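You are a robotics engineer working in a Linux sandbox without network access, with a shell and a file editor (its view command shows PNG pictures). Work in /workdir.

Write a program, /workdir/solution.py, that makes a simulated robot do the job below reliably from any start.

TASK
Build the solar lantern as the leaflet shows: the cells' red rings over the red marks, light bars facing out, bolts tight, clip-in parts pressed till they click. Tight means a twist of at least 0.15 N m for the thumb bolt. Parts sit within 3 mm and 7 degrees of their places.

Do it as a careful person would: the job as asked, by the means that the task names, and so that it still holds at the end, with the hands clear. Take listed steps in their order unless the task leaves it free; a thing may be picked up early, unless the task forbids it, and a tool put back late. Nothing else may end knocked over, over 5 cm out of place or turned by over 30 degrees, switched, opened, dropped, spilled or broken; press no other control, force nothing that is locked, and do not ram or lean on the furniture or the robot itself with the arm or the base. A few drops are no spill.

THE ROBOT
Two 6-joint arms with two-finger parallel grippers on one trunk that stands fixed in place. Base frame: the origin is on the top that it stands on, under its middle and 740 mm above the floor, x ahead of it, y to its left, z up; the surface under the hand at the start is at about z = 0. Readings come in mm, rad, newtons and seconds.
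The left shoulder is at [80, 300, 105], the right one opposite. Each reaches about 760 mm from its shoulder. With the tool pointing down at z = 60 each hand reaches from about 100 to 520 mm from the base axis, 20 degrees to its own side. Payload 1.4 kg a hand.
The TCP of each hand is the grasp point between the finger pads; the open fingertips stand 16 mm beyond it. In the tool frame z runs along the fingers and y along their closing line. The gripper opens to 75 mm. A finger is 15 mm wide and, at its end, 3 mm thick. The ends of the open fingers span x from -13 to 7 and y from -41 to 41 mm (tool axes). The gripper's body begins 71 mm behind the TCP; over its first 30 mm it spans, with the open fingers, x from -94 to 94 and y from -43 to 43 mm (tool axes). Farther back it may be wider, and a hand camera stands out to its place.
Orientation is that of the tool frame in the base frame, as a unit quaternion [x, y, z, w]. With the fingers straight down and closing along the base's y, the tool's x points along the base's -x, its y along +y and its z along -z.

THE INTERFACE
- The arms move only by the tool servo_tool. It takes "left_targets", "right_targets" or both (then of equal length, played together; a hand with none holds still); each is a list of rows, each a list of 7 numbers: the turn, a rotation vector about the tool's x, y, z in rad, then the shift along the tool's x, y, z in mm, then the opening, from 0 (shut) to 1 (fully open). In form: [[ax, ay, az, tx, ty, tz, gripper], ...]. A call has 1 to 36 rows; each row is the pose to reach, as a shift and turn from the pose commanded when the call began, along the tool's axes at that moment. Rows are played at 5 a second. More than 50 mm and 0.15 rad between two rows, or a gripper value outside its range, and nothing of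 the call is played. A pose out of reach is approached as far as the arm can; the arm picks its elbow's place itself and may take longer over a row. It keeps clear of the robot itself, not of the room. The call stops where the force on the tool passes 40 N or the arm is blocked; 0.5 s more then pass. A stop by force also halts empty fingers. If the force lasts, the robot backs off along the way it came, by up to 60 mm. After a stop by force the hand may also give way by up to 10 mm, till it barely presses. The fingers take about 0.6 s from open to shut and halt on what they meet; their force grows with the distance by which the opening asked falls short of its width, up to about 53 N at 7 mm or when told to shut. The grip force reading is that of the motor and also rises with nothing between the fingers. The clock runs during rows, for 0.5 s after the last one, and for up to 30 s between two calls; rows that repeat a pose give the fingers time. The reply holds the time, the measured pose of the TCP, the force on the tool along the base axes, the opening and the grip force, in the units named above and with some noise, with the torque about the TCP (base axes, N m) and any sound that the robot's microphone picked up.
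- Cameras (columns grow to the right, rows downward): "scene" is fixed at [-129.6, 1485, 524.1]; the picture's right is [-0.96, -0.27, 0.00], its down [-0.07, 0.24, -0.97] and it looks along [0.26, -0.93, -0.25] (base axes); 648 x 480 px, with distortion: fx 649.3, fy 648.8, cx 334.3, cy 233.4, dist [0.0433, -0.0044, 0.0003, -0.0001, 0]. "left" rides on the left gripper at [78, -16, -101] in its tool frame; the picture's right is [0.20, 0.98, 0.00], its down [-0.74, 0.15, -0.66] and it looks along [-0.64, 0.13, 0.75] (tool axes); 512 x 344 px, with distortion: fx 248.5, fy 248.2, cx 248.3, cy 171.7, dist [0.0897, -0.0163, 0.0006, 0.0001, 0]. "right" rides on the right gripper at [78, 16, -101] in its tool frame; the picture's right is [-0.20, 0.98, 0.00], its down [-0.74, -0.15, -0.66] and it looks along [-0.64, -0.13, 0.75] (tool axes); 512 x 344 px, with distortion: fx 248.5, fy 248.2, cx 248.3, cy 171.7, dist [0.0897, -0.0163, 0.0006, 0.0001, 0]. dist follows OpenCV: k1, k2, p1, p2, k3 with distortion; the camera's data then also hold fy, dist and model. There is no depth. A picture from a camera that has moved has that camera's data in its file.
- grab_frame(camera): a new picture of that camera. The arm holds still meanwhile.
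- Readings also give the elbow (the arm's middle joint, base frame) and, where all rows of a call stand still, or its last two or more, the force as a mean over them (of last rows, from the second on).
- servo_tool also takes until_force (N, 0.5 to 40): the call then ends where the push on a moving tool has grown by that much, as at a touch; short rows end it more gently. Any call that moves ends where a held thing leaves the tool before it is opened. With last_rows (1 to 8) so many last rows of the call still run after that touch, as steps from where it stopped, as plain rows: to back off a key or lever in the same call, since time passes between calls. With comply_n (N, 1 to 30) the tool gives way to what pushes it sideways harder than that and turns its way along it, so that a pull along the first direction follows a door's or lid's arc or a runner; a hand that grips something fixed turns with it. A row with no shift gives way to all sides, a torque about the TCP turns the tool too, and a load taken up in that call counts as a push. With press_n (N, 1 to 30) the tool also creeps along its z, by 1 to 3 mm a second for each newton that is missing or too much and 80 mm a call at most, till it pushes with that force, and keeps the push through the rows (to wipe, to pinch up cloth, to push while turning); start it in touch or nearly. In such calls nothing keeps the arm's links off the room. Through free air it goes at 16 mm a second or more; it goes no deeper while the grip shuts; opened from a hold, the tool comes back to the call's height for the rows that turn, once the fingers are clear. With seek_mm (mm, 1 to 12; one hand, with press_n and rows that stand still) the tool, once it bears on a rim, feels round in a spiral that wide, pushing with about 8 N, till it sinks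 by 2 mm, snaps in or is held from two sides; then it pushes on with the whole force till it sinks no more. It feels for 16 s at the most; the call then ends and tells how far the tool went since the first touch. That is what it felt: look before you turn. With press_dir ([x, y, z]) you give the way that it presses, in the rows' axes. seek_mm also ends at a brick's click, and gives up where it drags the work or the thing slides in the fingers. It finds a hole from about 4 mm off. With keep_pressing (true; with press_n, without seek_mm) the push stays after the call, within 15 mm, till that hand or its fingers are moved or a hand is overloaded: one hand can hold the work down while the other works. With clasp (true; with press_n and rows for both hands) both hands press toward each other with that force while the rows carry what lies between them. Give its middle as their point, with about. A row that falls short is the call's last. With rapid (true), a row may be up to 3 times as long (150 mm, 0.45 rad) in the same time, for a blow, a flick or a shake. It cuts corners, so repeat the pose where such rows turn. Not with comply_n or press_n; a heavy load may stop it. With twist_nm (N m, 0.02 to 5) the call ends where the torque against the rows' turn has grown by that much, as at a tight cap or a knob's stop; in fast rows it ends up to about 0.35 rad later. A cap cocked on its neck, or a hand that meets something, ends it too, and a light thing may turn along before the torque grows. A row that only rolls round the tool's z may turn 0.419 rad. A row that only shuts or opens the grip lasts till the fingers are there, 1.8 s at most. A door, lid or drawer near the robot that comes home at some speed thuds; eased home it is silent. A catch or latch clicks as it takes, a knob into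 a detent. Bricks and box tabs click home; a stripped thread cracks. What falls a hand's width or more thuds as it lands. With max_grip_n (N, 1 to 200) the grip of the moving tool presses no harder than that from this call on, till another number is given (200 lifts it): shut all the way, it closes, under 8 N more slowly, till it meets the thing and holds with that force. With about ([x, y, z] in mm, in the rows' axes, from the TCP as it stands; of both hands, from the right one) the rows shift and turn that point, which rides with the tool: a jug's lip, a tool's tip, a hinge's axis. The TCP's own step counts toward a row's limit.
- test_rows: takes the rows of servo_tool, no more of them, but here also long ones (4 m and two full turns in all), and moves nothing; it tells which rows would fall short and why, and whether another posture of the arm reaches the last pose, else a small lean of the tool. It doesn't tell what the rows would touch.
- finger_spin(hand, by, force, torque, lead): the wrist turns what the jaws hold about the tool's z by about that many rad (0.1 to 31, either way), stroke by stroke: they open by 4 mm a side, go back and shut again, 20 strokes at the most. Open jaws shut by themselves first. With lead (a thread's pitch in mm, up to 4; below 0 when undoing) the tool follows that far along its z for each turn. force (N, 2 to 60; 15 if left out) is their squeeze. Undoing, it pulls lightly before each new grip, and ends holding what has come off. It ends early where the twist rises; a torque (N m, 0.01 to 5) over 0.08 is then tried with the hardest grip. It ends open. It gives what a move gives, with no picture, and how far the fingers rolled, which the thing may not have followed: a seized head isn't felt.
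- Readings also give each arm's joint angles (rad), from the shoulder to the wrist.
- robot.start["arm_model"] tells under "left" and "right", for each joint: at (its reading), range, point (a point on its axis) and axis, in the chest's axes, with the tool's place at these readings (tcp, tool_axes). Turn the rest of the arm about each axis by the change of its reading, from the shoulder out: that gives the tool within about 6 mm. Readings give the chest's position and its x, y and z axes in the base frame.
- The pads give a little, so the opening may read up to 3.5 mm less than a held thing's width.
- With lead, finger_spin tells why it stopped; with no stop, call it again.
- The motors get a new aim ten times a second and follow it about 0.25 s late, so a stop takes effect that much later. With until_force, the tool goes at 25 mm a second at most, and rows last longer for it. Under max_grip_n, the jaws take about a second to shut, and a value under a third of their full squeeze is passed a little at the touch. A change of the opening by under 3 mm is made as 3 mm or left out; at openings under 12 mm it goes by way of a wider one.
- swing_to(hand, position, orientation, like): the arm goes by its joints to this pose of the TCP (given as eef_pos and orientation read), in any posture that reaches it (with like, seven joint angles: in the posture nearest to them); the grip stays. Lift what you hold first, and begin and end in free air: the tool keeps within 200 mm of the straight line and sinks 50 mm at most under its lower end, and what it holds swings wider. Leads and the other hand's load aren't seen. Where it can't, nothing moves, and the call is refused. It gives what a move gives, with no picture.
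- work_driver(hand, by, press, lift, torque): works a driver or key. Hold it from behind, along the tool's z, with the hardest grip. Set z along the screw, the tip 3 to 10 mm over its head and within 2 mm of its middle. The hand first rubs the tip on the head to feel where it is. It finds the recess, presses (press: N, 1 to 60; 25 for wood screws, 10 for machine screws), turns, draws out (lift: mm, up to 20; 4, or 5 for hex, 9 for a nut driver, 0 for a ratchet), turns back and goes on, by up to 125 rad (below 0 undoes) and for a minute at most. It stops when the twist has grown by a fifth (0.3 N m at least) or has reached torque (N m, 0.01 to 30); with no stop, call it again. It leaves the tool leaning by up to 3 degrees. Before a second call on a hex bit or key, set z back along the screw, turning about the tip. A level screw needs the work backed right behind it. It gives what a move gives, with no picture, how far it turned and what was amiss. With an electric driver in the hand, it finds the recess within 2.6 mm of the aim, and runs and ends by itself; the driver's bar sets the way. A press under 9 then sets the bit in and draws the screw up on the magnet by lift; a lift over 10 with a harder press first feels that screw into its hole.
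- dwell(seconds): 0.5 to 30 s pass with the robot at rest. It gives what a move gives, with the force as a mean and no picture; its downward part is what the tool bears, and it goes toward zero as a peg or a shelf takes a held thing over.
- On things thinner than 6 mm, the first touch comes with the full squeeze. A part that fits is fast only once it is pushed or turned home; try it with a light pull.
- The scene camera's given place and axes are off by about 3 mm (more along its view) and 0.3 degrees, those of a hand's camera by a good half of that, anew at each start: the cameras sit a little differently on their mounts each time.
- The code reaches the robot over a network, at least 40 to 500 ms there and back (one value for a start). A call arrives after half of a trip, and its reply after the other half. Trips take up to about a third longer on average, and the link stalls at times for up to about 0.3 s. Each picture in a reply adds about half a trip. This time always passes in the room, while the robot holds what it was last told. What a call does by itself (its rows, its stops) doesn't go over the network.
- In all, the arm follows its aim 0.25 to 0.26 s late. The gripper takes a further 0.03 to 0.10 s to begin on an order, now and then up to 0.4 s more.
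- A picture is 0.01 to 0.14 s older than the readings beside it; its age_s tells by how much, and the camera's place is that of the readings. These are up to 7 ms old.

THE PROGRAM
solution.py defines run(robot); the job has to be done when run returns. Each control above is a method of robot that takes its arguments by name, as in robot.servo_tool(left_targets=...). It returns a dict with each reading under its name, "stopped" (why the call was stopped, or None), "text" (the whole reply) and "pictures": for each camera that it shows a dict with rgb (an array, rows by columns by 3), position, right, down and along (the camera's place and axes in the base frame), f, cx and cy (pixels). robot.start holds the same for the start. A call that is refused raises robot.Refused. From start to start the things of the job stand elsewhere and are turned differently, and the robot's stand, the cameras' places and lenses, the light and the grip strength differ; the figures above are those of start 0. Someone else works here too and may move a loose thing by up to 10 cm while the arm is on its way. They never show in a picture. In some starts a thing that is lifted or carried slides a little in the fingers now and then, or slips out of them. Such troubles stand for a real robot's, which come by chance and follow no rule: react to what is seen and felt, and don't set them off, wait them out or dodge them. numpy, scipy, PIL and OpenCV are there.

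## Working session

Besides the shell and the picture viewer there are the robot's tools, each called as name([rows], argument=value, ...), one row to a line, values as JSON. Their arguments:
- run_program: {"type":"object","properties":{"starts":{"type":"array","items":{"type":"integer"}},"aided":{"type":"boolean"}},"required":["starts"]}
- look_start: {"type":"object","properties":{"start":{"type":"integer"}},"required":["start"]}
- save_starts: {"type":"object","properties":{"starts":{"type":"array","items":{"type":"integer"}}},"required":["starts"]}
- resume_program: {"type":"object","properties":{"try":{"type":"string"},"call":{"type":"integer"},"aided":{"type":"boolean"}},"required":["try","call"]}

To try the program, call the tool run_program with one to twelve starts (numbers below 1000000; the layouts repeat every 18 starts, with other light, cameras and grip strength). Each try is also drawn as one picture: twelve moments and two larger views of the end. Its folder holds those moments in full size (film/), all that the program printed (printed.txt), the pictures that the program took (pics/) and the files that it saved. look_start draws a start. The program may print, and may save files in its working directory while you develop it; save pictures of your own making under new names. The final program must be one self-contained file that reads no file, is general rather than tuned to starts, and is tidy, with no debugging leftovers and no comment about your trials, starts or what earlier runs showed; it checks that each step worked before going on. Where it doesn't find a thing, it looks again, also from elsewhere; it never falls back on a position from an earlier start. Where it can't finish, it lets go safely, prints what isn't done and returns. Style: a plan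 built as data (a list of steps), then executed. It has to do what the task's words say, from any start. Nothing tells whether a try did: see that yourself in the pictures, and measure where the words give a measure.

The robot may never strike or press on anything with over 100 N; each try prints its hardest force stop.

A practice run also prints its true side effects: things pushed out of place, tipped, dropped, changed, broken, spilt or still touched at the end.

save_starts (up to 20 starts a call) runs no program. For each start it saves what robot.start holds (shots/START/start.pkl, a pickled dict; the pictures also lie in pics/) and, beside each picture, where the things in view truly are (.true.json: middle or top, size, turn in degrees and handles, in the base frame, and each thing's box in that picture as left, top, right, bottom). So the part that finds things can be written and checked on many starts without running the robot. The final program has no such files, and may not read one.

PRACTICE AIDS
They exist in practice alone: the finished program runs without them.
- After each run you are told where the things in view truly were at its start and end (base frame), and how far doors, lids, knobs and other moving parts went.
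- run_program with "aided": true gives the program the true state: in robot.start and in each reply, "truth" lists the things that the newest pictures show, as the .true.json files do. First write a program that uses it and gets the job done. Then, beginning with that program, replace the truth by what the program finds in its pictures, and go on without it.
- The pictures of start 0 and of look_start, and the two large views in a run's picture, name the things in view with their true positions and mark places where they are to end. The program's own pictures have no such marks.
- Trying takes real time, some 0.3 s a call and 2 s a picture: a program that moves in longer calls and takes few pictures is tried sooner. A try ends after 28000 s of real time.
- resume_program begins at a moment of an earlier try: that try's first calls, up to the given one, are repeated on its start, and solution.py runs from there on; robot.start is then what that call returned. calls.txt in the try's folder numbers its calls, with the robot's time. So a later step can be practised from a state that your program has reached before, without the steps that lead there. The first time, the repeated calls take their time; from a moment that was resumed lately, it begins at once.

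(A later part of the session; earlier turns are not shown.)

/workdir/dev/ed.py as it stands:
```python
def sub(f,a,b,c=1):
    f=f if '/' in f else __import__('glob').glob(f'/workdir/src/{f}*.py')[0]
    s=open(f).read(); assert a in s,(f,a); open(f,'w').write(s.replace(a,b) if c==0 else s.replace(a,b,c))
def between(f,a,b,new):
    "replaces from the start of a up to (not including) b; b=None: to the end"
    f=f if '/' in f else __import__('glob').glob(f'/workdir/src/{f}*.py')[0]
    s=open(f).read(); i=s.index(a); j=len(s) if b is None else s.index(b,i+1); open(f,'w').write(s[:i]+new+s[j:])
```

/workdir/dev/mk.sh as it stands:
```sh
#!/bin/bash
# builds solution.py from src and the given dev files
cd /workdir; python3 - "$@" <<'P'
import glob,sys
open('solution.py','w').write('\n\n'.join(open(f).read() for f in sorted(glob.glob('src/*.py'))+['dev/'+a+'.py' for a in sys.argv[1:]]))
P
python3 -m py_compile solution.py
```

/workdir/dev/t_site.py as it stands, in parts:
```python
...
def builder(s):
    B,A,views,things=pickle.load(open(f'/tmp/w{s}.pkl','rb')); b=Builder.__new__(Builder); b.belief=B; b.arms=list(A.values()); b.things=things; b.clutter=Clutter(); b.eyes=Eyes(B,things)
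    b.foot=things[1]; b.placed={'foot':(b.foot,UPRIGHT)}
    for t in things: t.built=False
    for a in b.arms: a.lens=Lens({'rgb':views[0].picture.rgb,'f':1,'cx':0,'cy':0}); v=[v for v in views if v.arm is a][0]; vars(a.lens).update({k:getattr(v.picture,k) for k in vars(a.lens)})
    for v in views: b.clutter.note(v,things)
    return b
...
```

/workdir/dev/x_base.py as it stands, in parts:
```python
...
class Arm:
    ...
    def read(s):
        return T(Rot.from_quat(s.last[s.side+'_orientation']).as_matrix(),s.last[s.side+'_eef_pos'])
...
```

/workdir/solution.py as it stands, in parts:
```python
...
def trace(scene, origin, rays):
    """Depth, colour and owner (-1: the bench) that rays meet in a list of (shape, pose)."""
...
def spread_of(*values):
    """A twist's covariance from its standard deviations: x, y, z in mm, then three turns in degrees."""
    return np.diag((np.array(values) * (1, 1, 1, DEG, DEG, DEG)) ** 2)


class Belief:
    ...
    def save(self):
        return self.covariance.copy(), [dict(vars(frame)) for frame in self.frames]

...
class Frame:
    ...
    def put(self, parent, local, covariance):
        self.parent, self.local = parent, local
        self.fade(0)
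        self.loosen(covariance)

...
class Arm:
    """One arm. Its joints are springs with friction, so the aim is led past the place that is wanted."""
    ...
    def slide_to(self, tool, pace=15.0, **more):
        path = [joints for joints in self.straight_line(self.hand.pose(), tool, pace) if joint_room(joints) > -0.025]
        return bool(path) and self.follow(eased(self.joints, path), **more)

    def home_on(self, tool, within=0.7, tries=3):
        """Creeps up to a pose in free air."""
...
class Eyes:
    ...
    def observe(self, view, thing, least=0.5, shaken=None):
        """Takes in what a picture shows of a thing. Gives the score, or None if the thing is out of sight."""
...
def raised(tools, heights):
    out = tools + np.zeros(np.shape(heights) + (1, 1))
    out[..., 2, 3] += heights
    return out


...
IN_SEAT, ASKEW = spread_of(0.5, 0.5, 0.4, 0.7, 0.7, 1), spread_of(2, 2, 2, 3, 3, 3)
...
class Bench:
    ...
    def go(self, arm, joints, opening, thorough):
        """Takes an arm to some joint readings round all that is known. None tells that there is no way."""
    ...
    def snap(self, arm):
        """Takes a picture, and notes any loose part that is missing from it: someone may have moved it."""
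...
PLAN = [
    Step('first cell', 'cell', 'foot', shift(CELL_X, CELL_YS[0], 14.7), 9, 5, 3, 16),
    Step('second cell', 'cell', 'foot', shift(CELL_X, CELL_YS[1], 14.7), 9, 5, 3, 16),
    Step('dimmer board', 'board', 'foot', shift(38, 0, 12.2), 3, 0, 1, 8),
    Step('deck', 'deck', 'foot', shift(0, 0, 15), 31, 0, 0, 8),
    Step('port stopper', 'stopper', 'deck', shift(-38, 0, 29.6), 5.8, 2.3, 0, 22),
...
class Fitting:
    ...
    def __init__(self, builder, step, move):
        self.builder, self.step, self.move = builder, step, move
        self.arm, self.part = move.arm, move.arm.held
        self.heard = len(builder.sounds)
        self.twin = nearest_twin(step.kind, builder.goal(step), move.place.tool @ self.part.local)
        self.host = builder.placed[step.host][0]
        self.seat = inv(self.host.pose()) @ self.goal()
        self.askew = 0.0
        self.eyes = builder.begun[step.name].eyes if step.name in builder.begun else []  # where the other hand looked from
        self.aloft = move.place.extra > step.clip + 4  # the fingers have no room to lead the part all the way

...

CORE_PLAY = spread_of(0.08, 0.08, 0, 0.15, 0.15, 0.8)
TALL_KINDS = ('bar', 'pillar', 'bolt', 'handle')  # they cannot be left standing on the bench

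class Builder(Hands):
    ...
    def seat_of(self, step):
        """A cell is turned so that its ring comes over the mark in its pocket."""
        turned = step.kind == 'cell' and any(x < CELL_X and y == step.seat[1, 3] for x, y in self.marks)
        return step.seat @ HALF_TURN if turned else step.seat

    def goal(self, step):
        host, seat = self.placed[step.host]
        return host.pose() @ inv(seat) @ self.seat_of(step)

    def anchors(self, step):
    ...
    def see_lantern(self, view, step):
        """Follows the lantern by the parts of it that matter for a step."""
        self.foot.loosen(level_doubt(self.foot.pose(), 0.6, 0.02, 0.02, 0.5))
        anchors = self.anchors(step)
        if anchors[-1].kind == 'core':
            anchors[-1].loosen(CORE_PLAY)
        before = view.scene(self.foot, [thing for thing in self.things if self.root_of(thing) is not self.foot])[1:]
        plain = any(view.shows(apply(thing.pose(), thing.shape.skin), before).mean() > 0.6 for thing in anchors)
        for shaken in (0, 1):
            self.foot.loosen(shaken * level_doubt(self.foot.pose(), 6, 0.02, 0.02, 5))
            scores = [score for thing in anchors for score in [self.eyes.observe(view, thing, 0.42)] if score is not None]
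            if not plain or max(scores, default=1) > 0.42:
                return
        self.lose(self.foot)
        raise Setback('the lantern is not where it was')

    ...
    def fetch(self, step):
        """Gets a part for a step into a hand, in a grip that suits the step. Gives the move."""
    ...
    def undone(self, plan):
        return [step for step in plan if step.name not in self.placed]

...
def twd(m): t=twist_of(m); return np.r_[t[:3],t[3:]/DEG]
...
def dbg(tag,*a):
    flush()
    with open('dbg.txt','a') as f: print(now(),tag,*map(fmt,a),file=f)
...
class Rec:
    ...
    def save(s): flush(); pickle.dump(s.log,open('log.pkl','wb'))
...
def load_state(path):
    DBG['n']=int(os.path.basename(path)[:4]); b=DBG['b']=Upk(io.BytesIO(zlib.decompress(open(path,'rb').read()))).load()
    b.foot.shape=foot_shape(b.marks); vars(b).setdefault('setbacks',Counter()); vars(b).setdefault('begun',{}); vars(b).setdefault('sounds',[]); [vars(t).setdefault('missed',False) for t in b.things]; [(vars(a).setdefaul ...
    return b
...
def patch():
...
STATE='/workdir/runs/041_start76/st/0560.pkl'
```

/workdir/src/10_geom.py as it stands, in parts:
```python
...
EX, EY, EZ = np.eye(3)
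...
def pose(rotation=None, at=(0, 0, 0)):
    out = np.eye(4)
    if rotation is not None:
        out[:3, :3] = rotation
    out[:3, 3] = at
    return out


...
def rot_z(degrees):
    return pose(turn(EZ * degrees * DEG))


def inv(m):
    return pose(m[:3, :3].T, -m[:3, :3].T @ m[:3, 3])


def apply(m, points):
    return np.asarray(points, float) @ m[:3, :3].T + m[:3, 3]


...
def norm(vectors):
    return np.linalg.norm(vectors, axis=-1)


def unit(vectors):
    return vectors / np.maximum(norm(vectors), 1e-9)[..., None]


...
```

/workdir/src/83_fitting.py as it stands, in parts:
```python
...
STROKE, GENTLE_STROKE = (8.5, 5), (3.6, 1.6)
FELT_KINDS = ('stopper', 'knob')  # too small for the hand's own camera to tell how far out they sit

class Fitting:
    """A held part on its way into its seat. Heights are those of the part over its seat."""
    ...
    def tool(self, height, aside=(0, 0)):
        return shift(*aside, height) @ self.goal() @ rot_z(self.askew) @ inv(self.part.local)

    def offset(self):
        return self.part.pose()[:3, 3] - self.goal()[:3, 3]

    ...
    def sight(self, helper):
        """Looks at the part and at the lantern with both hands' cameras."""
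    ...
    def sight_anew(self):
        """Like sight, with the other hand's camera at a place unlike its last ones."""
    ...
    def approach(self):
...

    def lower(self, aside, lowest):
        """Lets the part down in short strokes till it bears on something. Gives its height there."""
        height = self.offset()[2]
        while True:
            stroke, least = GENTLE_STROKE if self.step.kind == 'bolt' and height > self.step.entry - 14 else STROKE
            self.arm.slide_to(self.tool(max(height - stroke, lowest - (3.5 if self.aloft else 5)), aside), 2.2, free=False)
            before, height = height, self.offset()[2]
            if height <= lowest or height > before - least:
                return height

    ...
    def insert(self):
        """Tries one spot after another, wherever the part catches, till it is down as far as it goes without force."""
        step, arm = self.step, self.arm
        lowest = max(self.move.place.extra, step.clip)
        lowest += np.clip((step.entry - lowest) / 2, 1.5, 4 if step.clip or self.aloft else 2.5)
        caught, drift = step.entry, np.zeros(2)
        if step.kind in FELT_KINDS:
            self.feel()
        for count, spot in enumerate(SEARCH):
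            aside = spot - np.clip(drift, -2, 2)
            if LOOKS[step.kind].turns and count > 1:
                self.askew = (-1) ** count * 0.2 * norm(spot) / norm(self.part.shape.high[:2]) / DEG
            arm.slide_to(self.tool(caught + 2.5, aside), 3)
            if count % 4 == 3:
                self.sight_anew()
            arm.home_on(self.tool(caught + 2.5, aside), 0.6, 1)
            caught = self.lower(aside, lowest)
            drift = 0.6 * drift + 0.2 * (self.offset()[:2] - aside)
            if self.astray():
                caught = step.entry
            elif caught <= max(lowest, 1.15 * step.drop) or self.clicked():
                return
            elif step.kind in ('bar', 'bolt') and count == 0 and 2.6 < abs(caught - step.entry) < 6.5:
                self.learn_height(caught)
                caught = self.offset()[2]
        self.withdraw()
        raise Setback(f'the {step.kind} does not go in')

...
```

resume_program(try="041_start76", call=560, aided=true)

```text
start 76: the program ran to its end; ended at 1567 s after 266 calls; force stops 0; side effects: ln bolt0 is still touched; picture: runs/045_start76/film.png
truly, at the start (base frame, mm): lantern foot middle [308.0, -71.0, 10.0], turned -28.0 degrees; dimmer board middle [217.0, 139.0, 37.0], turned -122.0 degrees; lantern deck middle [428.0, 118.0, 20.0], turned -92.0 degrees; lamp core middle [217.0, -223.0, 19.0], turned 69.0 degrees; light bar middle [370.0, -186.0, 29.0], turned -90.0 degrees; light bar middle [369.0, -228.0, 29.0], turned -90.0 degrees; light bar middle [369.0, -270.0, 29.0], turned -90.0 degrees; light bar middle [369.0, -312.0, 29.0], turned -90.0 degrees; mirror disc middle [177.0, -85.0, 9.0], turned -56.0 degrees; lantern pillar middle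 [478.0, -142.0, 54.0], turned -90.0 degrees; lantern pillar middle [477.0, -190.0, 54.0], turned -90.0 degrees; lantern roof middle [509.0, 105.0, 8.0], turned -90.0 degrees; lantern cell middle [246.0, 211.0, 16.0], turned -122.0 degrees; lantern cell middle [276.0, 192.0, 16.0], turned 58.0 degrees; dimmer knob middle [453.0, -350.0, 8.0], turned 58.0 degrees; port stopper middle [445.0, 245.0, 6.0], turned 37.0 degrees
truly, at the end (base frame, mm): lantern foot middle [308.0, -70.0, 10.0], turned -27.0 degrees; lantern deck middle [308.0, -71.0, 35.0], turned -27.0 degrees; lamp core middle [307.0, -71.0, 59.0], turned 153.0 degrees; light bar middle [302.0, -80.0, 70.0], turned -27.0 degrees; light bar middle [317.0, -75.0, 70.0], turned 63.0 degrees; light bar middle [312.0, -61.0, 70.0], turned 153.0 degrees; light bar middle [298.0, -65.0, 70.0], turned -117.0 degrees; lantern globe middle [308.0, -71.0, 72.0], turned -122.0 degrees; mirror disc middle [308.0, -71.0, 109.0], turned 162.0 degrees; lantern pillar middle [290.0, 6.0, 26.0], turned -27.0 degrees; lantern pillar middle [370.0, -91.0, 79.0], turned -179.0 degrees; lantern roof middle [408.0, 43.0, 8.0], turned -14.0 degrees; dimmer knob middle [342.0, -89.0, 44.0], turned -100.0 degrees; port stopper middle [274.0, -53.0, 37.0], turned 151.0 degrees; thumb bolt middle [253.0, -40.0, 207.0], turned -57.0 degrees; thumb bolt middle [478.0, -293.0, 74.0], turned -90.0 degrees
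```

```bash
cd /workdir; grep "TRACE\|TRIAL\|CRASH\|felt\|SETBACK" runs/045_start76/dbg.txt | sed 's/lantern //g' | cut -c1-250
```

```text
576 TRIAL 0
580 TRACE 8.50 [0. 0.] MISS [[-0.  0.2 123. ] [5.6  7.2 121.1]] [[llar [256.00 -40.00] 4] [llar [362.00 -96.00] 3] [roof [311.00 -66.00] 4]]
584 TRACE 8.50 [-1.5 -1.1] MISS [[-2.3 -0.4 124.5] [3.2  4.4 121.3]] [[llar [256.00 -41.00] 4] [llar [362.00 -96.00] 3] [roof [311.00 -66.00] 3]]
588 TRACE 8.50 [-1.6 -2.7] MISS [[-1.3 -4.7 121.3] [4.9  6. 121.6]] [[llar [257.00 -38.00] 7] [llar [363.00 -94.00] 7] [roof [313.00 -61.00] 6]]
595 TRACE 8.50 [-1.4 -1.2] MISS [[-1.5 -0.6 124.9] [6.2  6.6 122.2]] [[llar [260.00 -36.00] 13] [llar [366.00 -91.00] 12] [roof [319.00 -56.00] 5]]
598 TRACE 8.50 [-3.1 -2.2] MISS [[-2.4 -1.9 124.6] [1.7  5.4 121.2]] [[llar [262.00 -33.00] 17] [llar [367.00 -90.00] 15] [roof [322.00 -53.00] 1]]
602 TRACE 8.50 [-1. -2.7] MISS [[-0.4 -3.7 124.2] [0.6  1.2 119.2]] [[llar [263.00 -32.00] 21] [llar [368.00 -90.00] 16] [roof [324.00 -51.00] 5]]
607 TRACE 8.50 [-2.3 -0.7] IN [[-2.2 -0.6 122.3] [-0.6  2.7 115.4] [-2.1  3.1 107.7] [-2.3 -2. 96.9]] 
611 TRIAL 1
619 TRACE 3.60 [0. 0.] IN [[-0.5 -0.8 123.2] [0.6 -0.6 118.5] [-0.5 -1.7 115. ] [-0.8 -1.4 111.2]] 
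626 TRIAL 2
632 TRACE 3.60 [0. 0.] IN [[-0.8 -0.1 119.8] [-1.2 -0.4 115.4] [-0.5 -2.6 110.4] [-1.4  0.2 105.1]] 
636 TRIAL 3
642 TRACE 3.60 [0. 0.] IN [[-0.3 -0.2 124.3] [-0.  -0.4 118.9] [-1.7 -0.6 113.2] [-1.2 -0.4 107.9]] 
649 TRIAL 4
654 TRACE 8.50 [0. 0.] IN [[-0.9 -0.2 124. ] [-0.4 -0. 116.4] [0.  -0.4 109.2] [-0.2  0. 101.4]] 
658 TRIAL 5
664 TRACE 3.60 [0. 0.] MISS [[-0.8 -0.1 122. ] [0.5 -0.8 118.7] [-1.5  0.1 115.5] [-0.6 -0.8 114. ]] [[llar [290.00 6.00] 118] [llar [370.00 -91.00] 17] [roof [408.00 43.00] 180]]
669 TRACE 3.60 [-0.3 0.5] IN [[0.5  0.2 116.7] [-1.7  1.3 113.2] [0.6 -1. 109.9] [-0.2 -0.8 106.1]] 
676 TRIAL 6
685 TRACE 3.60 [0. 0.] IN [[-1.3  0.2 123.8] [-0.3 -0.3 120.1] [-0.1 -0.2 116.7] [-0.5 -0.3 113.4]] 
689 TRIAL 7
697 TRACE 3.60 [0. 0.] IN [[-0.  -0. 123.7] [0.1  0.2 120.5] [0.3  0.8 117.9] [0.3 -0. 115.2]] 
704 TRIAL 8
708 TRACE 8.50 [0. 0.] IN [[0.5 -0.3 124.2] [-0.7  1.3 116.1] [0.5 -0.3 109.7] [-0.4 -0.4 101.8]] 
712 TRIAL 9
720 TRACE 3.60 [0. 0.] IN [[-0.  0.2 124. ] [-0.3 -0.5 120.7] [-0.4  0. 117.6] [-0.  -0.2 115.7]] 
727 TRIAL 10
738 TRACE 3.60 [0. 0.] IN [[-0.1  0.3 125. ] [1.6  0.4 121.8] [-0.6  1.3 119.3] [1.4 -0.1 117.6]] 
742 TRIAL 11
750 TRACE 3.60 [0. 0.] MISS [[0.2  0.4 124.7] [-0.3  0.1 121.8] [-0.9 -0.6 118.4] [0.2 -0.2 114.8]] [[llar [290.00 6.00] 118] [llar [370.00 -91.00] 17] [roof [408.00 43.00] 180]]
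756 TRACE 3.60 [-0.4 0.4] IN [[-0.7  1.2 113.9] [0.6  0.2 110.8] [0.5  0.2 107.9] [-0.9  1.3 104.8]] 
763 TRIAL 12
768 TRACE 8.50 [0. 0.] IN [[-0.7 -0.9 123.4] [0.1 -1.5 114.3] [-1.3 -0.5 104.7] [0.2 -1.3 96.6]] 
772 TRIAL 13
776 TRACE 3.60 [0. 0.] MISS [[0.1 -0.7 123.9] [0.3 -0.6 122.3]] [[llar [290.00 6.00] 118] [llar [370.00 -91.00] 17] [roof [408.00 43.00] 180]]
785 TRACE 3.60 [-0.5 0.5] IN [[0.2  0.5 125.4] [-0.  -0.5 122.1] [-1.1 -0.7 119.3] [-0.8 -0.2 115.2]] 
792 TRIAL 14
796 TRACE 3.60 [0. 0.] MISS [[-0.9  0. 123.5] [-0.2  0.2 122.6]] [[llar [290.00 6.00] 118] [llar [370.00 -91.00] 17] [roof [408.00 43.00] 180]]
806 TRACE 3.60 [-0.4 0.3] IN [[-0.3  1.1 126.1] [-0.2 -0.2 122.8] [-0.6  0.8 119.7] [0.2  0.8 116.7]] 
810 TRIAL 15
819 TRACE 3.60 [0. 0.] IN [[-1.5 -1.4 123.2] [-0.4 -0.2 120.4] [-0.3  0.1 118.5] [2.2 -1.3 115.9]] 
```

```bash
cd /workdir; cp bak/src_041/83_fitting.py src/; grep -n -A8 "def roof_shape" src/35_parts.py; python3 - <<'P'
exec(open('dev/ed.py').read())
sub('83','''        height = self.offset()[2]
        while True:
            self.arm.slide_to(self.tool(max(height - 8.5, lowest - (3.5 if self.aloft else 5)), aside), 2.2, free=False)
            before, height = height, self.offset()[2]
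            if height <= lowest or height > before - 5:
                return height
''','''        height, halts = self.offset()[2], 0
        while True:
            touch = LIGHT if self.sways(height) else FIRM
            self.arm.slide_to(self.tool(max(height - touch.stroke, lowest - (3.5 if self.aloft else 5)), aside), 2.2, free=False)
            before, height = height, self.offset()[2]
            halts = halts + 1 if height > before - touch.least else 0
            if height <= lowest or halts >= touch.halts:
                return height
''')
sub('83','''    def lower(self, aside, lowest):''','''    def sways(self, height):
        """The loose roof sways on its pillars under a bolt that is pressed on it, till the bolt is well inside."""
        return self.step.kind == 'bolt' and height > self.step.entry - 14

    def lower(self, aside, lowest):''')
sub('83','''FELT_KINDS =''','''# A part bears on something once so many strokes in a row (halts) have taken it down by less than least. It is then lifted
# for the next try, whose aim makes up for a share of how far it went aside.
Touch = namedtuple('Touch', 'stroke least halts lift share')
FIRM, LIGHT = Touch(8.5, 5, 1, 2.5, 0.2), Touch(3, 1.4, 2, 4, 0)
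FELT_KINDS =''')
sub('83','''            arm.slide_to(self.tool(caught + 2.5, aside), 3)
            if count % 4 == 3:
                self.sight_anew()
            arm.home_on(self.tool(caught + 2.5, aside), 0.6, 1)
            caught = self.lower(aside, lowest)
            drift = 0.6 * drift + 0.2 * (self.offset()[:2] - aside)
''','''            touch = LIGHT if self.sways(caught) else FIRM
            arm.slide_to(self.tool(caught + touch.lift, aside), 3)
            if count % 4 == 3:
                self.sight_anew()
            arm.home_on(self.tool(caught + touch.lift, aside), 0.6, 1)
            caught = self.lower(aside, lowest)
            drift = 0.6 * drift + touch.share * (self.offset()[:2] - aside)
''')
P
cat > dev/x_bolt.py <<'P'
def run(robot):
    R=Rec(robot); patch()
    try:
        b=load_state(STATE); step=b.undone(PLAN)[0]
        F=Fitting(b,step,b.fetch(step)); F.approach(); arm=F.arm
        F.move=F.move._replace(place=F.move.place._replace(extra=100))
        plain=Arm.slide_to; trace=[]
        def slide(s,*a,**k):
            if k.get('free') is False and not trace: trace.append(F.offset())
            r=plain(s,*a,**k)
            if k.get('free') is False: trace.append(F.offset())
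            return r
        Arm.slide_to=slide
        low=Fitting.lower
        def lower(s,aside,lowest):
            trace.clear(); h=low(s,aside,lowest); sway=''
            if h>105:
                T=R.grab_frame(camera=arm.other.side).get('truth') or []
                sway=[(x['centre'][:2] if 'roof' in x['name'] else x.get('tilt')) for x in T if x['name'].split()[-1] in('roof','pillar')]
            dbg('TRACE',np.array(aside),'IN' if h<105 else 'MISS',trace[:5],sway); return h
        Fitting.lower=lower
        def out():
            arm.slide_to(F.tool(step.entry+12),4)
        for trial in range(TRIALS):
            dbg('TRIAL',trial)
            try: F.insert()
            except Setback: pass
            out()
            if trial%2: F.sight_anew()
            arm.slide_to(F.tool(step.entry+4),4); F.sight(b.snap(arm.other))
        dbg('TRIAL misses')
        h=step.entry
        for k in range(10):
            aside=4*np.array([np.cos(2.4*k),np.sin(2.4*k)])
            arm.slide_to(F.tool(h+4,aside),3); arm.home_on(F.tool(h+4,aside),0.6,1); h=F.lower(aside,102.5)
            if h<115: out(); h=step.entry
        out(); R.grab_frame(camera=arm.other.side)
    except Exception: dbg('CRASH',traceback.format_exc()); print(traceback.format_exc()[-600:])
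    finally: R.save()
P
dev/mk.sh dbg x_bolt; echo "STATE='/workdir/runs/041_start76/st/0560.pkl'; TRIALS=8" >> solution.py
```

```text
36:def roof_shape():
37-    holes = [Prism('green', 67.4, 45.1, 14.4, 20, light=0.85)]
38-    holes += [rod('green', 7.7, -1, 20, x=x, light=0.25) for x in (-42, 42)]
39-    holes += [rod('green', 6, -1, 20, x=x, light=0.25) for x in BOLT_XS]
40-    return plate('green', 16, holes, *[Prism('copper', 6.5, 8.5, 13, 14.5, x=x) for x in (-22, 22)])
41-
42-
43-def handle_shape():
44-    flat = rot_x(90)
```

resume_program(try="041_start76", call=560, aided=true)

```text
start 76: the program ran to its end; ended at 1478 s after 211 calls; force stops 0; side effects: ln bolt0 is still touched; picture: runs/046_start76/film.png
truly, at the start (base frame, mm): lantern foot middle [308.0, -71.0, 10.0], turned -28.0 degrees; dimmer board middle [217.0, 139.0, 37.0], turned -122.0 degrees; lantern deck middle [428.0, 118.0, 20.0], turned -92.0 degrees; lamp core middle [217.0, -223.0, 19.0], turned 69.0 degrees; light bar middle [370.0, -186.0, 29.0], turned -90.0 degrees; light bar middle [369.0, -228.0, 29.0], turned -90.0 degrees; light bar middle [369.0, -270.0, 29.0], turned -90.0 degrees; light bar middle [369.0, -312.0, 29.0], turned -90.0 degrees; mirror disc middle [177.0, -85.0, 9.0], turned -56.0 degrees; lantern pillar middle [478.0, -142.0, 54.0], turned -90.0 degrees; lantern pillar middle [477.0, -190.0, 54.0], turned -90.0 degrees; lantern roof middle [509.0, 105.0, 8.0], turned -90.0 degrees; lantern cell middle [246.0, 211.0, 16.0], turned -122.0 degrees; lantern cell middle [276.0, 192.0, 16.0], turned 58.0 degrees; dimmer knob middle [453.0, -350.0, 8.0], turned 58.0 degrees; port stopper middle [445.0, 245.0, 6.0],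 turned 37.0 degrees
truly, at the end (base frame, mm): lantern foot middle [308.0, -70.0, 10.0], turned -27.0 degrees; lantern deck middle [308.0, -70.0, 35.0], turned -27.0 degrees; lamp core middle [307.0, -71.0, 59.0], turned 153.0 degrees; light bar middle [302.0, -80.0, 70.0], turned -27.0 degrees; light bar middle [317.0, -75.0, 70.0], turned 63.0 degrees; light bar middle [312.0, -61.0, 70.0], turned 153.0 degrees; light bar middle [298.0, -65.0, 70.0], turned -117.0 degrees; lantern globe middle [307.0, -71.0, 72.0], turned -121.0 degrees; mirror disc middle [308.0, -71.0, 109.0], turned 163.0 degrees; lantern pillar middle [259.0, -39.0, 79.0], turned -58.0 degrees; lantern pillar middle [365.0, -96.0, 79.0], turned -173.0 degrees; lantern roof middle [317.0, -64.0, 126.0], turned -29.0 degrees; dimmer knob middle [342.0, -89.0, 44.0], turned -100.0 degrees; port stopper middle [274.0, -53.0, 37.0], turned 151.0 degrees; thumb bolt middle [253.0, -40.0, 214.0], turned -57.0 degrees; thumb bolt middle [478.0, -293.0, 74.0], turned -90.0 degrees
```

```bash
cd /workdir; grep "TRACE\|TRIAL\|CRASH\|felt\|SETBACK" runs/046_start76/dbg.txt | sed 's/lantern //g; s/\.00//g' | cut -c1-250
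```

```text
579 TRIAL 0
586 TRACE [0. 0.] IN [[-0.4  0.3 125.9] [0.9 -0.8 121.3] [-0.6  0.1 117.9] [0.4 -1. 114.9] [-0.2 -0.4 110.7]] 
590 TRIAL 1
599 TRACE [0. 0.] IN [[1.2  0.3 126.2] [-1.5  2.2 123.2] [2.5 -1.1 119.7] [-1.9  1.7 115.7] [-0.1 -0.5 112.5]] 
606 TRIAL 2
615 TRACE [0. 0.] IN [[1.6 -2.6 124.8] [-2.5  0.6 121.7] [2.1 -1.8 119.4] [-2.8  0.5 116.5] [1.4 -2.3 113.2]] 
619 TRIAL 3
628 TRACE [0. 0.] IN [[0.  -0.1 125. ] [-1.3 -0.7 121.3] [1.  -1.9 118.3] [-2.3 -0.7 114.6] [1.7 -0.8 110.5]] 
635 TRIAL 4
644 TRACE [0. 0.] IN [[0.2 -0.8 126. ] [-0.6 -0.1 122.1] [0.4 -0.9 119.8] [-0.6  0.2 116.5] [2.3 -1.7 114. ]] 
648 TRIAL 5
656 TRACE [0. 0.] IN [[-0.2  0. 125.2] [0.4  0.1 122.5] [-0.5 -0.4 119.5] [-0.9  0.1 116.1] [1.1 -0.4 114.1]] 
663 TRIAL 6
672 TRACE [0. 0.] IN [[1.2  1. 126.6] [-0.2  1.5 123. ] [2.2 -1.2 119.6] [-1.4  2.3 115.2] [1.9 -1. 112. ]] 
676 TRIAL 7
685 TRACE [0. 0.] IN [[-0.1 -0.1 125.7] [2.2  0.5 123.9] [-1.4  1.6 120.4] [0.6 -0.7 117.3] [1.1 -0.7 113.3]] 
692 TRIAL misses
699 TRACE [4. 0.] MISS [[5.9  1.4 128. ] [3.9  1.2 125.2] [7.2 -0.5 122.6] [7.  3.7 122.4] [6.4  3.9 122.3]] [2 2 [307 -66]]
705 TRACE [-2.9 2.7] MISS [[-3.2  1.9 126.9] [-3.  2.8 122.6] [-1.5  6.3 122.5] [-1.4  6. 122.1]] [2 2 [309 -67]]
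713 TRACE [0.3 -4. ] IN [[1.2 -4.1 125.7] [-0.8 -2.7 121.9] [0.5 -3.8 118.2] [0.8 -3.4 111.9] [0.5 -3.4 108.2]] 
720 TRACE [2.4 3.2] MISS [[2.4  1.6 124.1] [1.7  3.9 122.5] [4.2  4.8 122.5] [3.9  5.3 122.2]] [1 1 [309 -69]]
731 TRACE [-3.9 -0.7] IN [[-3.4 -0.1 127.9] [-6.1  0.9 124.7] [-1.7 -3. 122. ] [-1.7 -1.7 120. ] [-3.2 -0.8 116.9]] 
742 TRACE [3.4 -2.1] IN [[2.5 -2.7 125.3] [3.5 -2.2 122.6] [2.3 -1.8 119.7] [4.1 -2.6 117.7] [2.7 -1.2 113.3]] 
749 TRACE [-1.  3.9] MISS [[-2.4  3.6 125.2] [-0.3  3.8 123.2] [-2.  5. 122.5] [1.3  9.2 122. ]] [3 3 [310 -66]]
755 TRACE [-1.8 -3.6] MISS [[-1.7 -6.3 124.5] [-1.1 -4.6 122.6] [-0.2 -2.4 122.6] [-0.5 -1.4 122.1]] [2 2 [309 -67]]
761 TRACE [3.8 1.4] MISS [[4.  1.1 126.1] [3.2  1.1 123.5] [5.  3.6 123. ] [4.7  3.9 122.9]] [6 5 [313 -64]]
769 TRACE [-3.7 1.5] MISS [[-4.5  1.1 128.8] [-4.  3. 127.4] [-3.  0.9 125.1] [-5.5  3.7 123.4] [-1.2  3.4 123.3]] [9 7 [317 -63]]
```

```bash
cd /workdir; grep -n "def \|^class " src/55_eyes.py src/45_belief.py; sed -n '/    def fit(/,/    def gauge\|    def best_views/p' src/55_eyes.py | head -130; sed -n '/^class Thing/,/^class View/p' src/55_eyes.py; grep -n -A8 "^def spread_of\|^def level_doubt" src/*.py
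```

```text
src/55_eyes.py:7:def level_doubt(place, across, height, tilt, heading):
src/55_eyes.py:13:class Thing(Frame):
src/55_eyes.py:14:    def __init__(self, belief, kind):
src/55_eyes.py:22:    def middle(self):
src/55_eyes.py:25:    def facing(self):
src/55_eyes.py:28:    def edge_on(self, eye):
src/55_eyes.py:31:    def has_paint(self, paint):
src/55_eyes.py:36:    def lay(self, place, across, heading, propped=False):
src/55_eyes.py:41:    def lose(self):
src/55_eyes.py:47:def hand_shapes(tool, width):
src/55_eyes.py:51:class View:
src/55_eyes.py:54:    def __init__(self, arm, data):
src/55_eyes.py:61:    def camera(self):
src/55_eyes.py:65:    def scene(self, thing, things):
src/55_eyes.py:70:    def in_sight(self, points, border):
src/55_eyes.py:75:    def shows(self, points, scene, border=4):
src/55_eyes.py:80:    def share_in_sight(self, shape, place):
src/55_eyes.py:83:    def lacks(self, thing):
src/55_eyes.py:91:class Eyes:
src/55_eyes.py:92:    def __init__(self, belief, things):
src/55_eyes.py:96:    def gauge(self, arm, rgb, width, reaches):
src/55_eyes.py:119:    def fit(self, view, thing, doubt=None):
src/55_eyes.py:137:    def slack(thing, camera, scale=1.0, depth=1.0):
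src/55_eyes.py:148:    def accept(self, view, thing, fit, shaken=None):
src/55_eyes.py:155:        def surprise(spread):
src/55_eyes.py:165:    def observe(self, view, thing, least=0.5, shaken=None):
src/55_eyes.py:178:    def seeds(self, view, thing, height, propped):
src/55_eyes.py:204:    def guess(self, view, thing, rest, point, propped):
src/55_eyes.py:232:    def has_room(self, thing):
src/55_eyes.py:239:    def adopt(self, views, view, thing, fit, place, propped):
src/55_eyes.py:252:    def find(self, views, thing, rests, anyhow):
src/55_eyes.py:278:    def prefer(self, views, thing, options):
src/55_eyes.py:295:    def reconsider(self, views, thing, turns):
src/55_eyes.py:315:    def port_lead(self, view, deck):
src/55_eyes.py:332:    def best_views(views, thing, count):
src/45_belief.py:3:def spread_of(*values):
src/45_belief.py:8:class Belief:
src/45_belief.py:11:    def __init__(self):
src/45_belief.py:15:    def enrol(self, frame, covariance):
src/45_belief.py:21:    def save(self):
src/45_belief.py:24:    def restore(self, saved):
src/45_belief.py:29:    def relation(self, frame, reference):
src/45_belief.py:34:    def doubt(self, frame, reference):
src/45_belief.py:38:    def learn(self, frame, reference, seen, information):
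src/45_belief.py:50:class Frame:
src/45_belief.py:53:    def __init__(self, belief, parent, local, covariance):
src/45_belief.py:57:    def pose(self):
src/45_belief.py:60:    def own_jacobian(self):
src/45_belief.py:63:    def jacobian(self):
src/45_belief.py:70:    def nudge(self, change):
src/45_belief.py:73:    def loosen(self, covariance):
src/45_belief.py:76:    def fade(self, share):
src/45_belief.py:81:    def put(self, parent, local, covariance):
src/45_belief.py:86:    def turn_about(self, step):
src/45_belief.py:93:    def hang_on(self, parent):
src/45_belief.py:102:class Linkage(Frame):
src/45_belief.py:105:    def __init__(self, belief, stand, sign):
src/45_belief.py:111:    def levers(self, joints):
src/45_belief.py:119:    def bend(self, joints):
src/45_belief.py:122:    def set(self, joints):
src/45_belief.py:126:    def own_jacobian(self):
src/45_belief.py:130:    def nudge(self, change):
    def fit(self, view, thing, doubt=None):
        """Fits a thing near its believed place. Gives the fit and a score from 0 to 1; None if it is out of sight."""
        camera = view.camera()
        scene = view.scene(thing, self.things)
        doubt = self.belief.doubt(thing, view.arm.camera) if doubt is None else doubt
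        outline = Outline(view.picture, camera, scene, 3.0)
        if len(outline) < 10:
            return None, None
        twist, _ = rough_fit(outline, inv(camera) @ thing.pose(), doubt + self.slack(thing, camera, 1.5), self.dice)
        loose = 9 * doubt + self.slack(thing, camera, 8)
        fit = fine_fit(view.picture, camera, scene, thing.pose() @ step_of(twist), loose)
        if fit is None:
            return None, None
        scene[0] = thing.shape, fit.place
        shades = (1,) if thing.parent is None else (1, 0.7, 0.45)
        return fit, np.sqrt(fit.edges * likeness(view.picture, camera, scene, shades))

    @staticmethod
    def slack(thing, camera, scale=1.0, depth=1.0):
        """The least doubt that one picture leaves about a thing."""
        toward = apply(inv(thing.pose()), camera[:3, 3]) - thing.shape.middle
        span, along = norm(toward), unit(toward)
        sways = np.cross(np.cross(np.eye(3)[:, None], thing.shape.skin - thing.shape.middle), along).reshape(3, -1)
        floor = spread_of(*[0.0006 * span] * 3, 0.12, 0.12, 0.12)
        floor[3:, 3:] += (0.00042 * span) ** 2 * len(thing.shape.skin) * np.linalg.inv(sways @ sways.T)
        floor[:3, :3] += np.outer(along, along) * (depth * span * (0.002 + 0.0003 * span / thing.shape.reach)) ** 2
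        centre = adjoint(shift(*thing.shape.middle))
        return scale ** 2 * centre @ floor @ centre.T

    def accept(self, view, thing, fit, shaken=None):
        """Believes in a fit. If it comes as a surprise, the thing has moved, by no more than shaken allows."""
        camera = view.camera()
        slack = self.slack(thing, camera, 3, 2) if thing.parent is view.arm.hand else self.slack(thing, camera)
        information = fit.information @ np.linalg.inv(np.eye(6) + slack @ fit.information)
        miss, doubt = twist_of(inv(thing.pose()) @ fit.place), self.belief.doubt(thing, view.arm.camera)

        def surprise(spread):
            return miss @ np.linalg.solve(np.eye(6) + information @ spread, information @ miss)

        if shaken is not None and surprise(doubt) > 30:
            if surprise(doubt + shaken) > 60 or fit.edges * fit.count < 13:
                return False
            thing.loosen(shaken)
        self.belief.learn(thing, view.arm.camera, inv(camera) @ fit.place, information)
        return True

    def observe(self, view, thing, least=0.5, shaken=None):
        """Takes in what a picture shows of a thing. Gives the score, or None if the thing is out of sight."""
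        if view.share_in_sight(thing.shape, thing.pose()) < 0.15 or thing.edge_on(view.camera()[:3, 3]):
            return None
        fit, score = self.fit(view, thing)
        if shaken is not None and fit and score < 0.6:
            other_fit, other_score = self.fit(view, thing, self.belief.doubt(thing, view.arm.camera) + shaken)
            if other_fit and other_score > score + 0.08:
                fit, score = other_fit, other_score
        if fit and score >= least and not self.accept(view, thing, fit, shaken):
            return least - 0.05
        return score

    def seeds(self, view, thing, height, propped):
        """Patches of a thing's telling colour that no known thing explains: (merit, view, point)."""
        picture, camera, looks = view.picture, view.camera(), thing.looks
        mask = picture.painted(looks.paint) & ~picture.hidden
        for other in self.things:
            if other.known and (other.has_paint(looks.paint) or not (propped or other.kind == 'handle')):
                mask &= ~picture.silhouette(other.shape, inv(camera) @ other.pose(), 2)
        mask = cv2.morphologyEx(mask.astype(np.uint8), cv2.MORPH_CLOSE, np.ones((3, 3)))
        _, _, stats, centres = cv2.connectedComponentsWithStats(cv2.morphologyEx(mask, cv2.MORPH_OPEN, np.ones((2, 2))))
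        if len(centres) < 2:
            return []
        ahead = picture.rays(centres[1:])
        rays = ahead @ camera[:3, :3].T
        span = (camera[2, 3] - height) / np.maximum(-rays[:, 2], 0.01)
        points = camera[:3, 3] + rays * span[:, None]
        areas = stats[1:, cv2.CC_STAT_AREA] * (span / picture.focal[0]) ** 2 * ahead[:, 2] ** 3
        misfit = np.abs(np.log(areas / looks.area))
        valid = (misfit < 1.3) & (span < 620) & ((points[:, :2] > BENCH_AREA[0]) & (points[:, :2] < BENCH_AREA[1])).all(1)
        seeds, own, bench = [], picture.painted(looks.paint), picture.painted('table')
        for k in np.flatnonzero(valid):
            left, top, width, depth = stats[k + 1, :4] + (-5, -5, 10, 10)
            around = np.s_[max(top, 0):top + depth, max(left, 0):left + width]
            on_bench = bench[around].sum() / max(1, (~own[around]).sum())
            seeds.append((2 * on_bench - misfit[k] - span[k] / 300, view, points[k]))
        return seeds

    def guess(self, view, thing, rest, point, propped):
        """Tries a thing in every heading with its telling colour at a point. Gives the best (score, fit)."""
        camera, looks = view.camera(), thing.looks
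        upright = rest[2, 2] ** 2 > 0.9
        circle = 360 if not upright else 360 // looks.turns if looks.turns else 1
        trials = []
        for heading in range(0, circle, 30):
            place = rot_z(heading) @ rest
            place[:2, 3] = point[:2] - apply(place, looks.spot)[:2]
            thing.lay(place, 100, 12 if circle > 1 else 0.1, propped)
            doubt = self.belief.doubt(thing, view.arm.camera)
            ray = unit(apply(inv(place), camera[:3, 3]) - looks.spot)
            bearing = (np.eye(3) - np.outer(ray, ray)) @ adjoint(inv(shift(*looks.spot)))[:3]
            noise = np.eye(3) * (2 + 0.15 * thing.shape.reach) ** 2
            doubt -= doubt @ bearing.T @ np.linalg.solve(bearing @ doubt @ bearing.T + noise, bearing @ doubt)
            outline = Outline(view.picture, camera, view.scene(thing, ()), 4.0)
            if len(outline) >= 8:
                twist, merit = rough_fit(outline, inv(camera) @ place, doubt, self.dice)
                trials.append((merit, place, twist, doubt))
        best = 0.0, None, None
        for _, place, twist, doubt in sorted(trials, key=lambda trial: -trial[0])[:3]:
            thing.local = place @ step_of(twist)
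            fit, score = self.fit(view, thing, 0.06 * doubt)
            if fit and score > best[0] and view.share_in_sight(thing.shape, fit.place) > 0.55:
                best = score, fit, place
        thing.known = False
        return best

    def has_room(self, thing):
        """Whether a thing can be where it is believed to be, not sunk in the bench or in another thing."""
        skin = apply(thing.pose(), thing.shape.skin)
        depths = [other.shape.distance(apply(inv(other.pose()), skin)) for other in self.things
                  if other.known and other is not thing]
        return np.mean(np.min([skin[:, 2] + 4] + depths, 0) < -1) < 0.12

    def adopt(self, views, view, thing, fit, place, propped):
        """Believes in a fit, and gives the thing's scores in the other pictures that show it."""
        guess = rot_z(yaw_of(fit.place @ inv(place))) @ place
        guess[:2, 3] = fit.place[:2, 3]
        thing.lay(fit.place if propped else guess, 60, 20, propped)
        self.accept(view, thing, fit)
        scores = []
        for other in views:
            span = norm(other.camera()[:3, 3] - thing.middle())
            if other is not view and span < 520 and other.share_in_sight(thing.shape, thing.pose()) > 0.6:
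class Thing(Frame):
    def __init__(self, belief, kind):
        super().__init__(belief, None, np.eye(4), np.zeros((6, 6)))
        self.kind, self.shape, self.looks = kind, SHAPES[kind], LOOKS[kind]
        self.known = self.built = self.sought = self.missed = False
        self.last_seen = None
        self.homes, self.tried = [], []
        self.lead = 0.0  # how much the pictures favour this way round over the other

    def middle(self):
        return apply(self.pose(), self.shape.middle)

    def facing(self):
        return self.pose()[:3, :3] @ FACES[self.kind] if self.kind in FACES else None

    def edge_on(self, eye):
        return self.kind in FACES and abs(self.facing() @ unit(eye - self.middle())) < 0.3

    def has_paint(self, paint):
        nearest = np.argmin([[norm(tint(solid.colour) - tint(np.array(colour))) for colour in PALETTE.values()]
                             for solid in self.shape.solids], 1)
        return list(PALETTE).index(paint) in nearest

    def lay(self, place, across, heading, propped=False):
        """Puts the thing flat on the bench, or else propped up by something."""
        self.put(None, place, level_doubt(place, across, *((11, 17) if propped else (0.1, 0.12)), heading))
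        self.known, self.missed = True, False

    def lose(self):
        self.put(None, self.pose(), np.zeros((6, 6)))
        self.known = self.built = self.sought = False
        self.last_seen, self.lead = self.middle(), 0.0


def hand_shapes(tool, width):
    return [(FINGERS[0], tool @ shift(y=-width / 2)), (FINGERS[1], tool @ shift(y=width / 2)), (RAIL, tool)]


class View:
src/45_belief.py:3:def spread_of(*values):
src/45_belief.py-4-    """A twist's covariance from its standard deviations: x, y, z in mm, then three turns in degrees."""
src/45_belief.py-5-    return np.diag((np.array(values) * (1, 1, 1, DEG, DEG, DEG)) ** 2)
src/45_belief.py-6-
src/45_belief.py-7-
src/45_belief.py-8-class Belief:
src/45_belief.py-9-    """One Kalman filter over the errors of the arms, of the cameras' mounts and of the things' places."""
src/45_belief.py-10-
src/45_belief.py-11-    def __init__(self):
--
src/55_eyes.py:7:def level_doubt(place, across, height, tilt, heading):
src/55_eyes.py-8-    """A covariance in a thing's own axes from deviations along and about the bench's axes."""
src/55_eyes.py-9-    back = adjoint(pose(place[:3, :3].T))
src/55_eyes.py-10-    return back @ spread_of(across, across, height, tilt, tilt, heading) @ back.T
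src/55_eyes.py-11-
src/55_eyes.py-12-
src/55_eyes.py-13-class Thing(Frame):
src/55_eyes.py-14-    def __init__(self, belief, kind):
src/55_eyes.py-15-        super().__init__(belief, None, np.eye(4), np.zeros((6, 6)))
```

```bash
cd /workdir; python3 - <<'P'
exec(open('dev/ed.py').read())
sub('85','''        host, seat = self.placed[step.host]
        return host.pose() @ inv(seat) @ self.seat_of(step)
''','''        """Where a part is to go. A bolt goes straight down from its hole, however the loose roof leans."""
        host, seat = self.placed[step.host]
        goal = host.pose() @ inv(seat) @ self.seat_of(step)
        if step.kind == 'bolt':
            return raised(pose(self.foot.pose()[:3, :3], apply(goal, step.entry * EZ)), -step.entry)
        return goal
''')
sub('85','''CORE_PLAY = spread_of(0.08, 0.08, 0, 0.15, 0.15, 0.8)
''','''CORE_PLAY, ROOF_SWAY = spread_of(0.08, 0.08, 0, 0.15, 0.15, 0.8), spread_of(6, 6, 0.7, 3, 1, 2.5)
''')
sub('85','''            scores = [score for thing in anchors for score in [self.eyes.observe(view, thing, 0.42)] if score is not None]
            if not plain''','''            scores = [self.eyes.observe(view, thing, 0.42, ROOF_SWAY if (thing.kind, step.kind) == ('roof', 'bolt') else None)
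                      for thing in anchors]
            scores = [score for score in scores if score is not None]
            if not plain''')
sub('83','''        self.host = builder.placed[step.host][0]
        self.seat = inv(self.host.pose()) @ self.goal()
''','''        self.host, host_seat = builder.placed[step.host]
        self.seat = inv(host_seat) @ builder.seat_of(step) @ self.twin
''')
sub('83','''    def sways(self, height):
        """The loose roof sways on its pillars under a bolt that is pressed on it, till the bolt is well inside."""
        return self.step.kind == 'bolt' and height > self.step.entry - 14
''','''    def touch_at(self, height):
        """The loose roof sways on its pillars under a bolt that is pressed on it, till the bolt is well inside."""
        return LIGHT if self.step.kind == 'bolt' and height > self.step.entry - 14 else FIRM

    def draw_roof_back(self):
        """From now on the bolt is aimed at where its hole should be, and takes a roof that has swayed along."""
        deck, seat = self.host.homes[-1]
        if norm((self.host.local - seat)[:2, 3]) > 1.5:
            self.host.put(deck, seat, IN_SEAT)
''')
sub('83','''            touch = LIGHT if self.sways(height) else FIRM
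''','''            touch = self.touch_at(height)
            if self.step.kind == 'bolt' and height < self.step.entry - 7:
                self.draw_roof_back()
''')
sub('83','''            touch = LIGHT if self.sways(caught) else FIRM
''','''            touch = self.touch_at(caught)
''')
sub('83','''                self.sight_anew()
            arm.home_on(''','''                self.sight_anew()
            elif count and touch is LIGHT:
                self.sight(self.builder.snap(arm.other))
            arm.home_on(''')
P
grep -n "^def pose\|^def raised" -A6 src/10_geom.py
cat > dev/x_bolt.py <<'P'
def run(robot):
    R=Rec(robot); patch()
    try:
        b=load_state(STATE); step=b.undone(PLAN)[0]
        F=Fitting(b,step,b.fetch(step)); F.approach(); arm=F.arm
        plain=Arm.slide_to; trace=[]
        def slide(s,*a,**k):
            if k.get('free') is False and not trace: trace.append(F.offset())
            r=plain(s,*a,**k)
            if k.get('free') is False: trace.append(F.offset())
            return r
        Arm.slide_to=slide
        def state():
            T=R.grab_frame(camera=arm.other.side).get('truth') or []
            return [(x['centre'][:2]+[x.get('tilt')] if 'roof' in x['name'] else x.get('tilt')) for x in T if x['name'].split()[-1] in('roof','pillar')],'belief',twd(inv(F.host.homes[-1][1])@F.host.local)
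        low=Fitting.lower
        def lower(s,aside,lowest):
            trace.clear(); before=twd(inv(F.host.homes[-1][1])@F.host.local); h=low(s,aside,lowest)
            dbg('TRACE',before[:2],np.array(aside),'IN' if h<105 else 'MISS',h,trace[:6],state()); return h
        Fitting.lower=lower
        fw=unit(arm.hand.pose()[:2,2])
        for trial,(side,push) in enumerate(CASES):
            dbg('TRIAL',trial,side,push)
            a=5*(rot_z(side)[:2,:2]@fw)
            if push:
                arm.slide_to(F.tool(step.entry+5,a),3); arm.slide_to(F.tool(step.entry-3,a),2,free=False)
                arm.slide_to(F.tool(step.entry-3,a+push*(rot_z(side/3)[:2,:2]@fw)),1.5,free=False)
                arm.slide_to(raised(arm.hand.pose(),8),2)
                dbg('TRIAL swayed',state())
                arm.slide_to(F.tool(step.entry+6),4); F.sight(b.snap(arm.other))
            try: F.insert()
            except Setback: pass
            arm.slide_to(F.tool(step.entry+12),6)
            dbg('TRIAL out',state())
            if trial%2: F.sight_anew()
            arm.slide_to(F.tool(step.entry+4),4); F.sight(b.snap(arm.other))
    except Exception: dbg('CRASH',traceback.format_exc()); print(traceback.format_exc()[-600:])
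    finally: R.save()
P
dev/mk.sh dbg x_bolt; echo "STATE='/workdir/runs/041_start76/st/0560.pkl'; CASES=[(0,0),(0,4),(90,6),(-90,7),(0,9),(0,12)]" >> solution.py
```

```text
38:def pose(rotation=None, at=(0, 0, 0)):
39-    out = np.eye(4)
40-    if rotation is not None:
41-        out[:3, :3] = rotation
42-    out[:3, 3] = at
43-    return out
44-
```

resume_program(try="041_start76", call=560, aided=true)

```text
start 76: the program ran to its end; ended at 1216 s after 45 calls; force stops 0; side effects: ln bolt0 is still touched; picture: runs/047_start76/film.png
truly, at the start (base frame, mm): lantern foot middle [308.0, -71.0, 10.0], turned -28.0 degrees; dimmer board middle [217.0, 139.0, 37.0], turned -122.0 degrees; lantern deck middle [428.0, 118.0, 20.0], turned -92.0 degrees; lamp core middle [217.0, -223.0, 19.0], turned 69.0 degrees; light bar middle [370.0, -186.0, 29.0], turned -90.0 degrees; light bar middle [369.0, -228.0, 29.0], turned -90.0 degrees; light bar middle [369.0, -270.0, 29.0], turned -90.0 degrees; light bar middle [369.0, -312.0, 29.0], turned -90.0 degrees; mirror disc middle [177.0, -85.0, 9.0], turned -56.0 degrees; lantern pillar middle [478.0, -142.0, 54.0], turned -90.0 degrees; lantern pillar middle [477.0, -190.0, 54.0], turned -90.0 degrees; lantern roof middle [509.0, 105.0, 8.0], turned -90.0 degrees; lantern cell middle [246.0, 211.0, 16.0], turned -122.0 degrees; lantern cell middle [276.0, 192.0, 16.0], turned 58.0 degrees; dimmer knob middle [453.0, -350.0, 8.0], turned 58.0 degrees; port stopper middle [445.0, 245.0, 6.0], turned 37.0 degrees
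truly, at the end (base frame, mm): lantern foot middle [262.0, -44.0, 101.0], turned 36.0 degrees; lantern deck middle [266.0, -39.0, 125.0], turned 36.0 degrees; lamp core middle [271.0, -35.0, 148.0], turned -145.0 degrees; light bar middle [280.0, -41.0, 159.0], turned 35.0 degrees; light bar middle [282.0, -26.0, 156.0], turned 126.0 degrees; light bar middle [267.0, -23.0, 158.0], turned -145.0 degrees; light bar middle [264.0, -38.0, 162.0], turned -54.0 degrees; lantern globe middle [274.0, -32.0, 161.0], turned -60.0 degrees; mirror disc middle [281.0, -24.0, 196.0], turned -136.0 degrees; lantern pillar middle [228.0, -64.0, 183.0], turned 5.0 degrees; lantern pillar middle [322.0, 3.0, 151.0], turned -113.0 degrees; lantern roof middle [284.0, -21.0, 212.0], turned 36.0 degrees; dimmer knob middle [297.0, -16.0, 124.0], turned -37.0 degrees; port stopper middle [237.0, -60.0, 137.0], turned -145.0 degrees; thumb bolt middle [228.0, -64.0, 186.0], turned -57.0 degrees; thumb bolt middle [478.0, -293.0, 74.0], turned -90.0 degrees
Traceback (most recent call last):
  File "solution.py", line 3633, in run
    arm.slide_to(F.tool(step.entry+4),4); F.sight(b.snap(arm.other))
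                                          ~~~~~~~^^^^^^^^^^^^^^^^^^^
  File "solution.py", line 2842, in sight
    builder.see_lantern(each, self.step)
    ~~~~~~~~~~~~~~~~~~~^^^^^^^^^^^^^^^^^
  File "solution.py", line 3190, in see_lantern
    raise Setback('the lantern is not where it was')
<run_path>.Setback: the lantern is not where it was
```

```bash
cd /workdir; grep "TRACE\|TRIAL\|CRASH\|felt\|SETBACK" runs/047_start76/dbg.txt | sed 's/lantern //g; s/\.00//g' | cut -c1-290
```

```text
579 TRIAL 0 0 0
600 TRACE [0.4 -0.1] [0. 0.] IN -0.52 [[-0.6 -1.6 123.9] [-0.6 -0.8 119.9] [-0.4 -0.5 117.8] [-0.8 -0.7 114.4] [-0.3  0.5 111. ] [-0.1 -0.7 106.9]] [[1 0 [308 -70 0]] belief [0.4 -0.1 1.1 -0.1 -0.  0.2]]
602 TRIAL out [[6 6 [298 -60 6]] belief [0.4 -0.1 1.1 -0.1 -0.  0.2]]
605 SETBACK the is not where it was
605 CRASH Traceback (most recent call last):
```

```bash
cd /workdir; sed -i 's/^        plain=Arm.slide_to; trace=\[\]/        F.move=F.move._replace(place=F.move.place._replace(extra=75)); plain=Arm.slide_to; trace=[]/' dev/x_bolt.py; dev/mk.sh dbg x_bolt; echo "STATE='/workdir/runs/041_start76/st/0560.pkl'; CASES=[(0,4),(90,6),(-90,7),(0,9),(0,12)]" >> solution.py
```

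```text
(no output)
```

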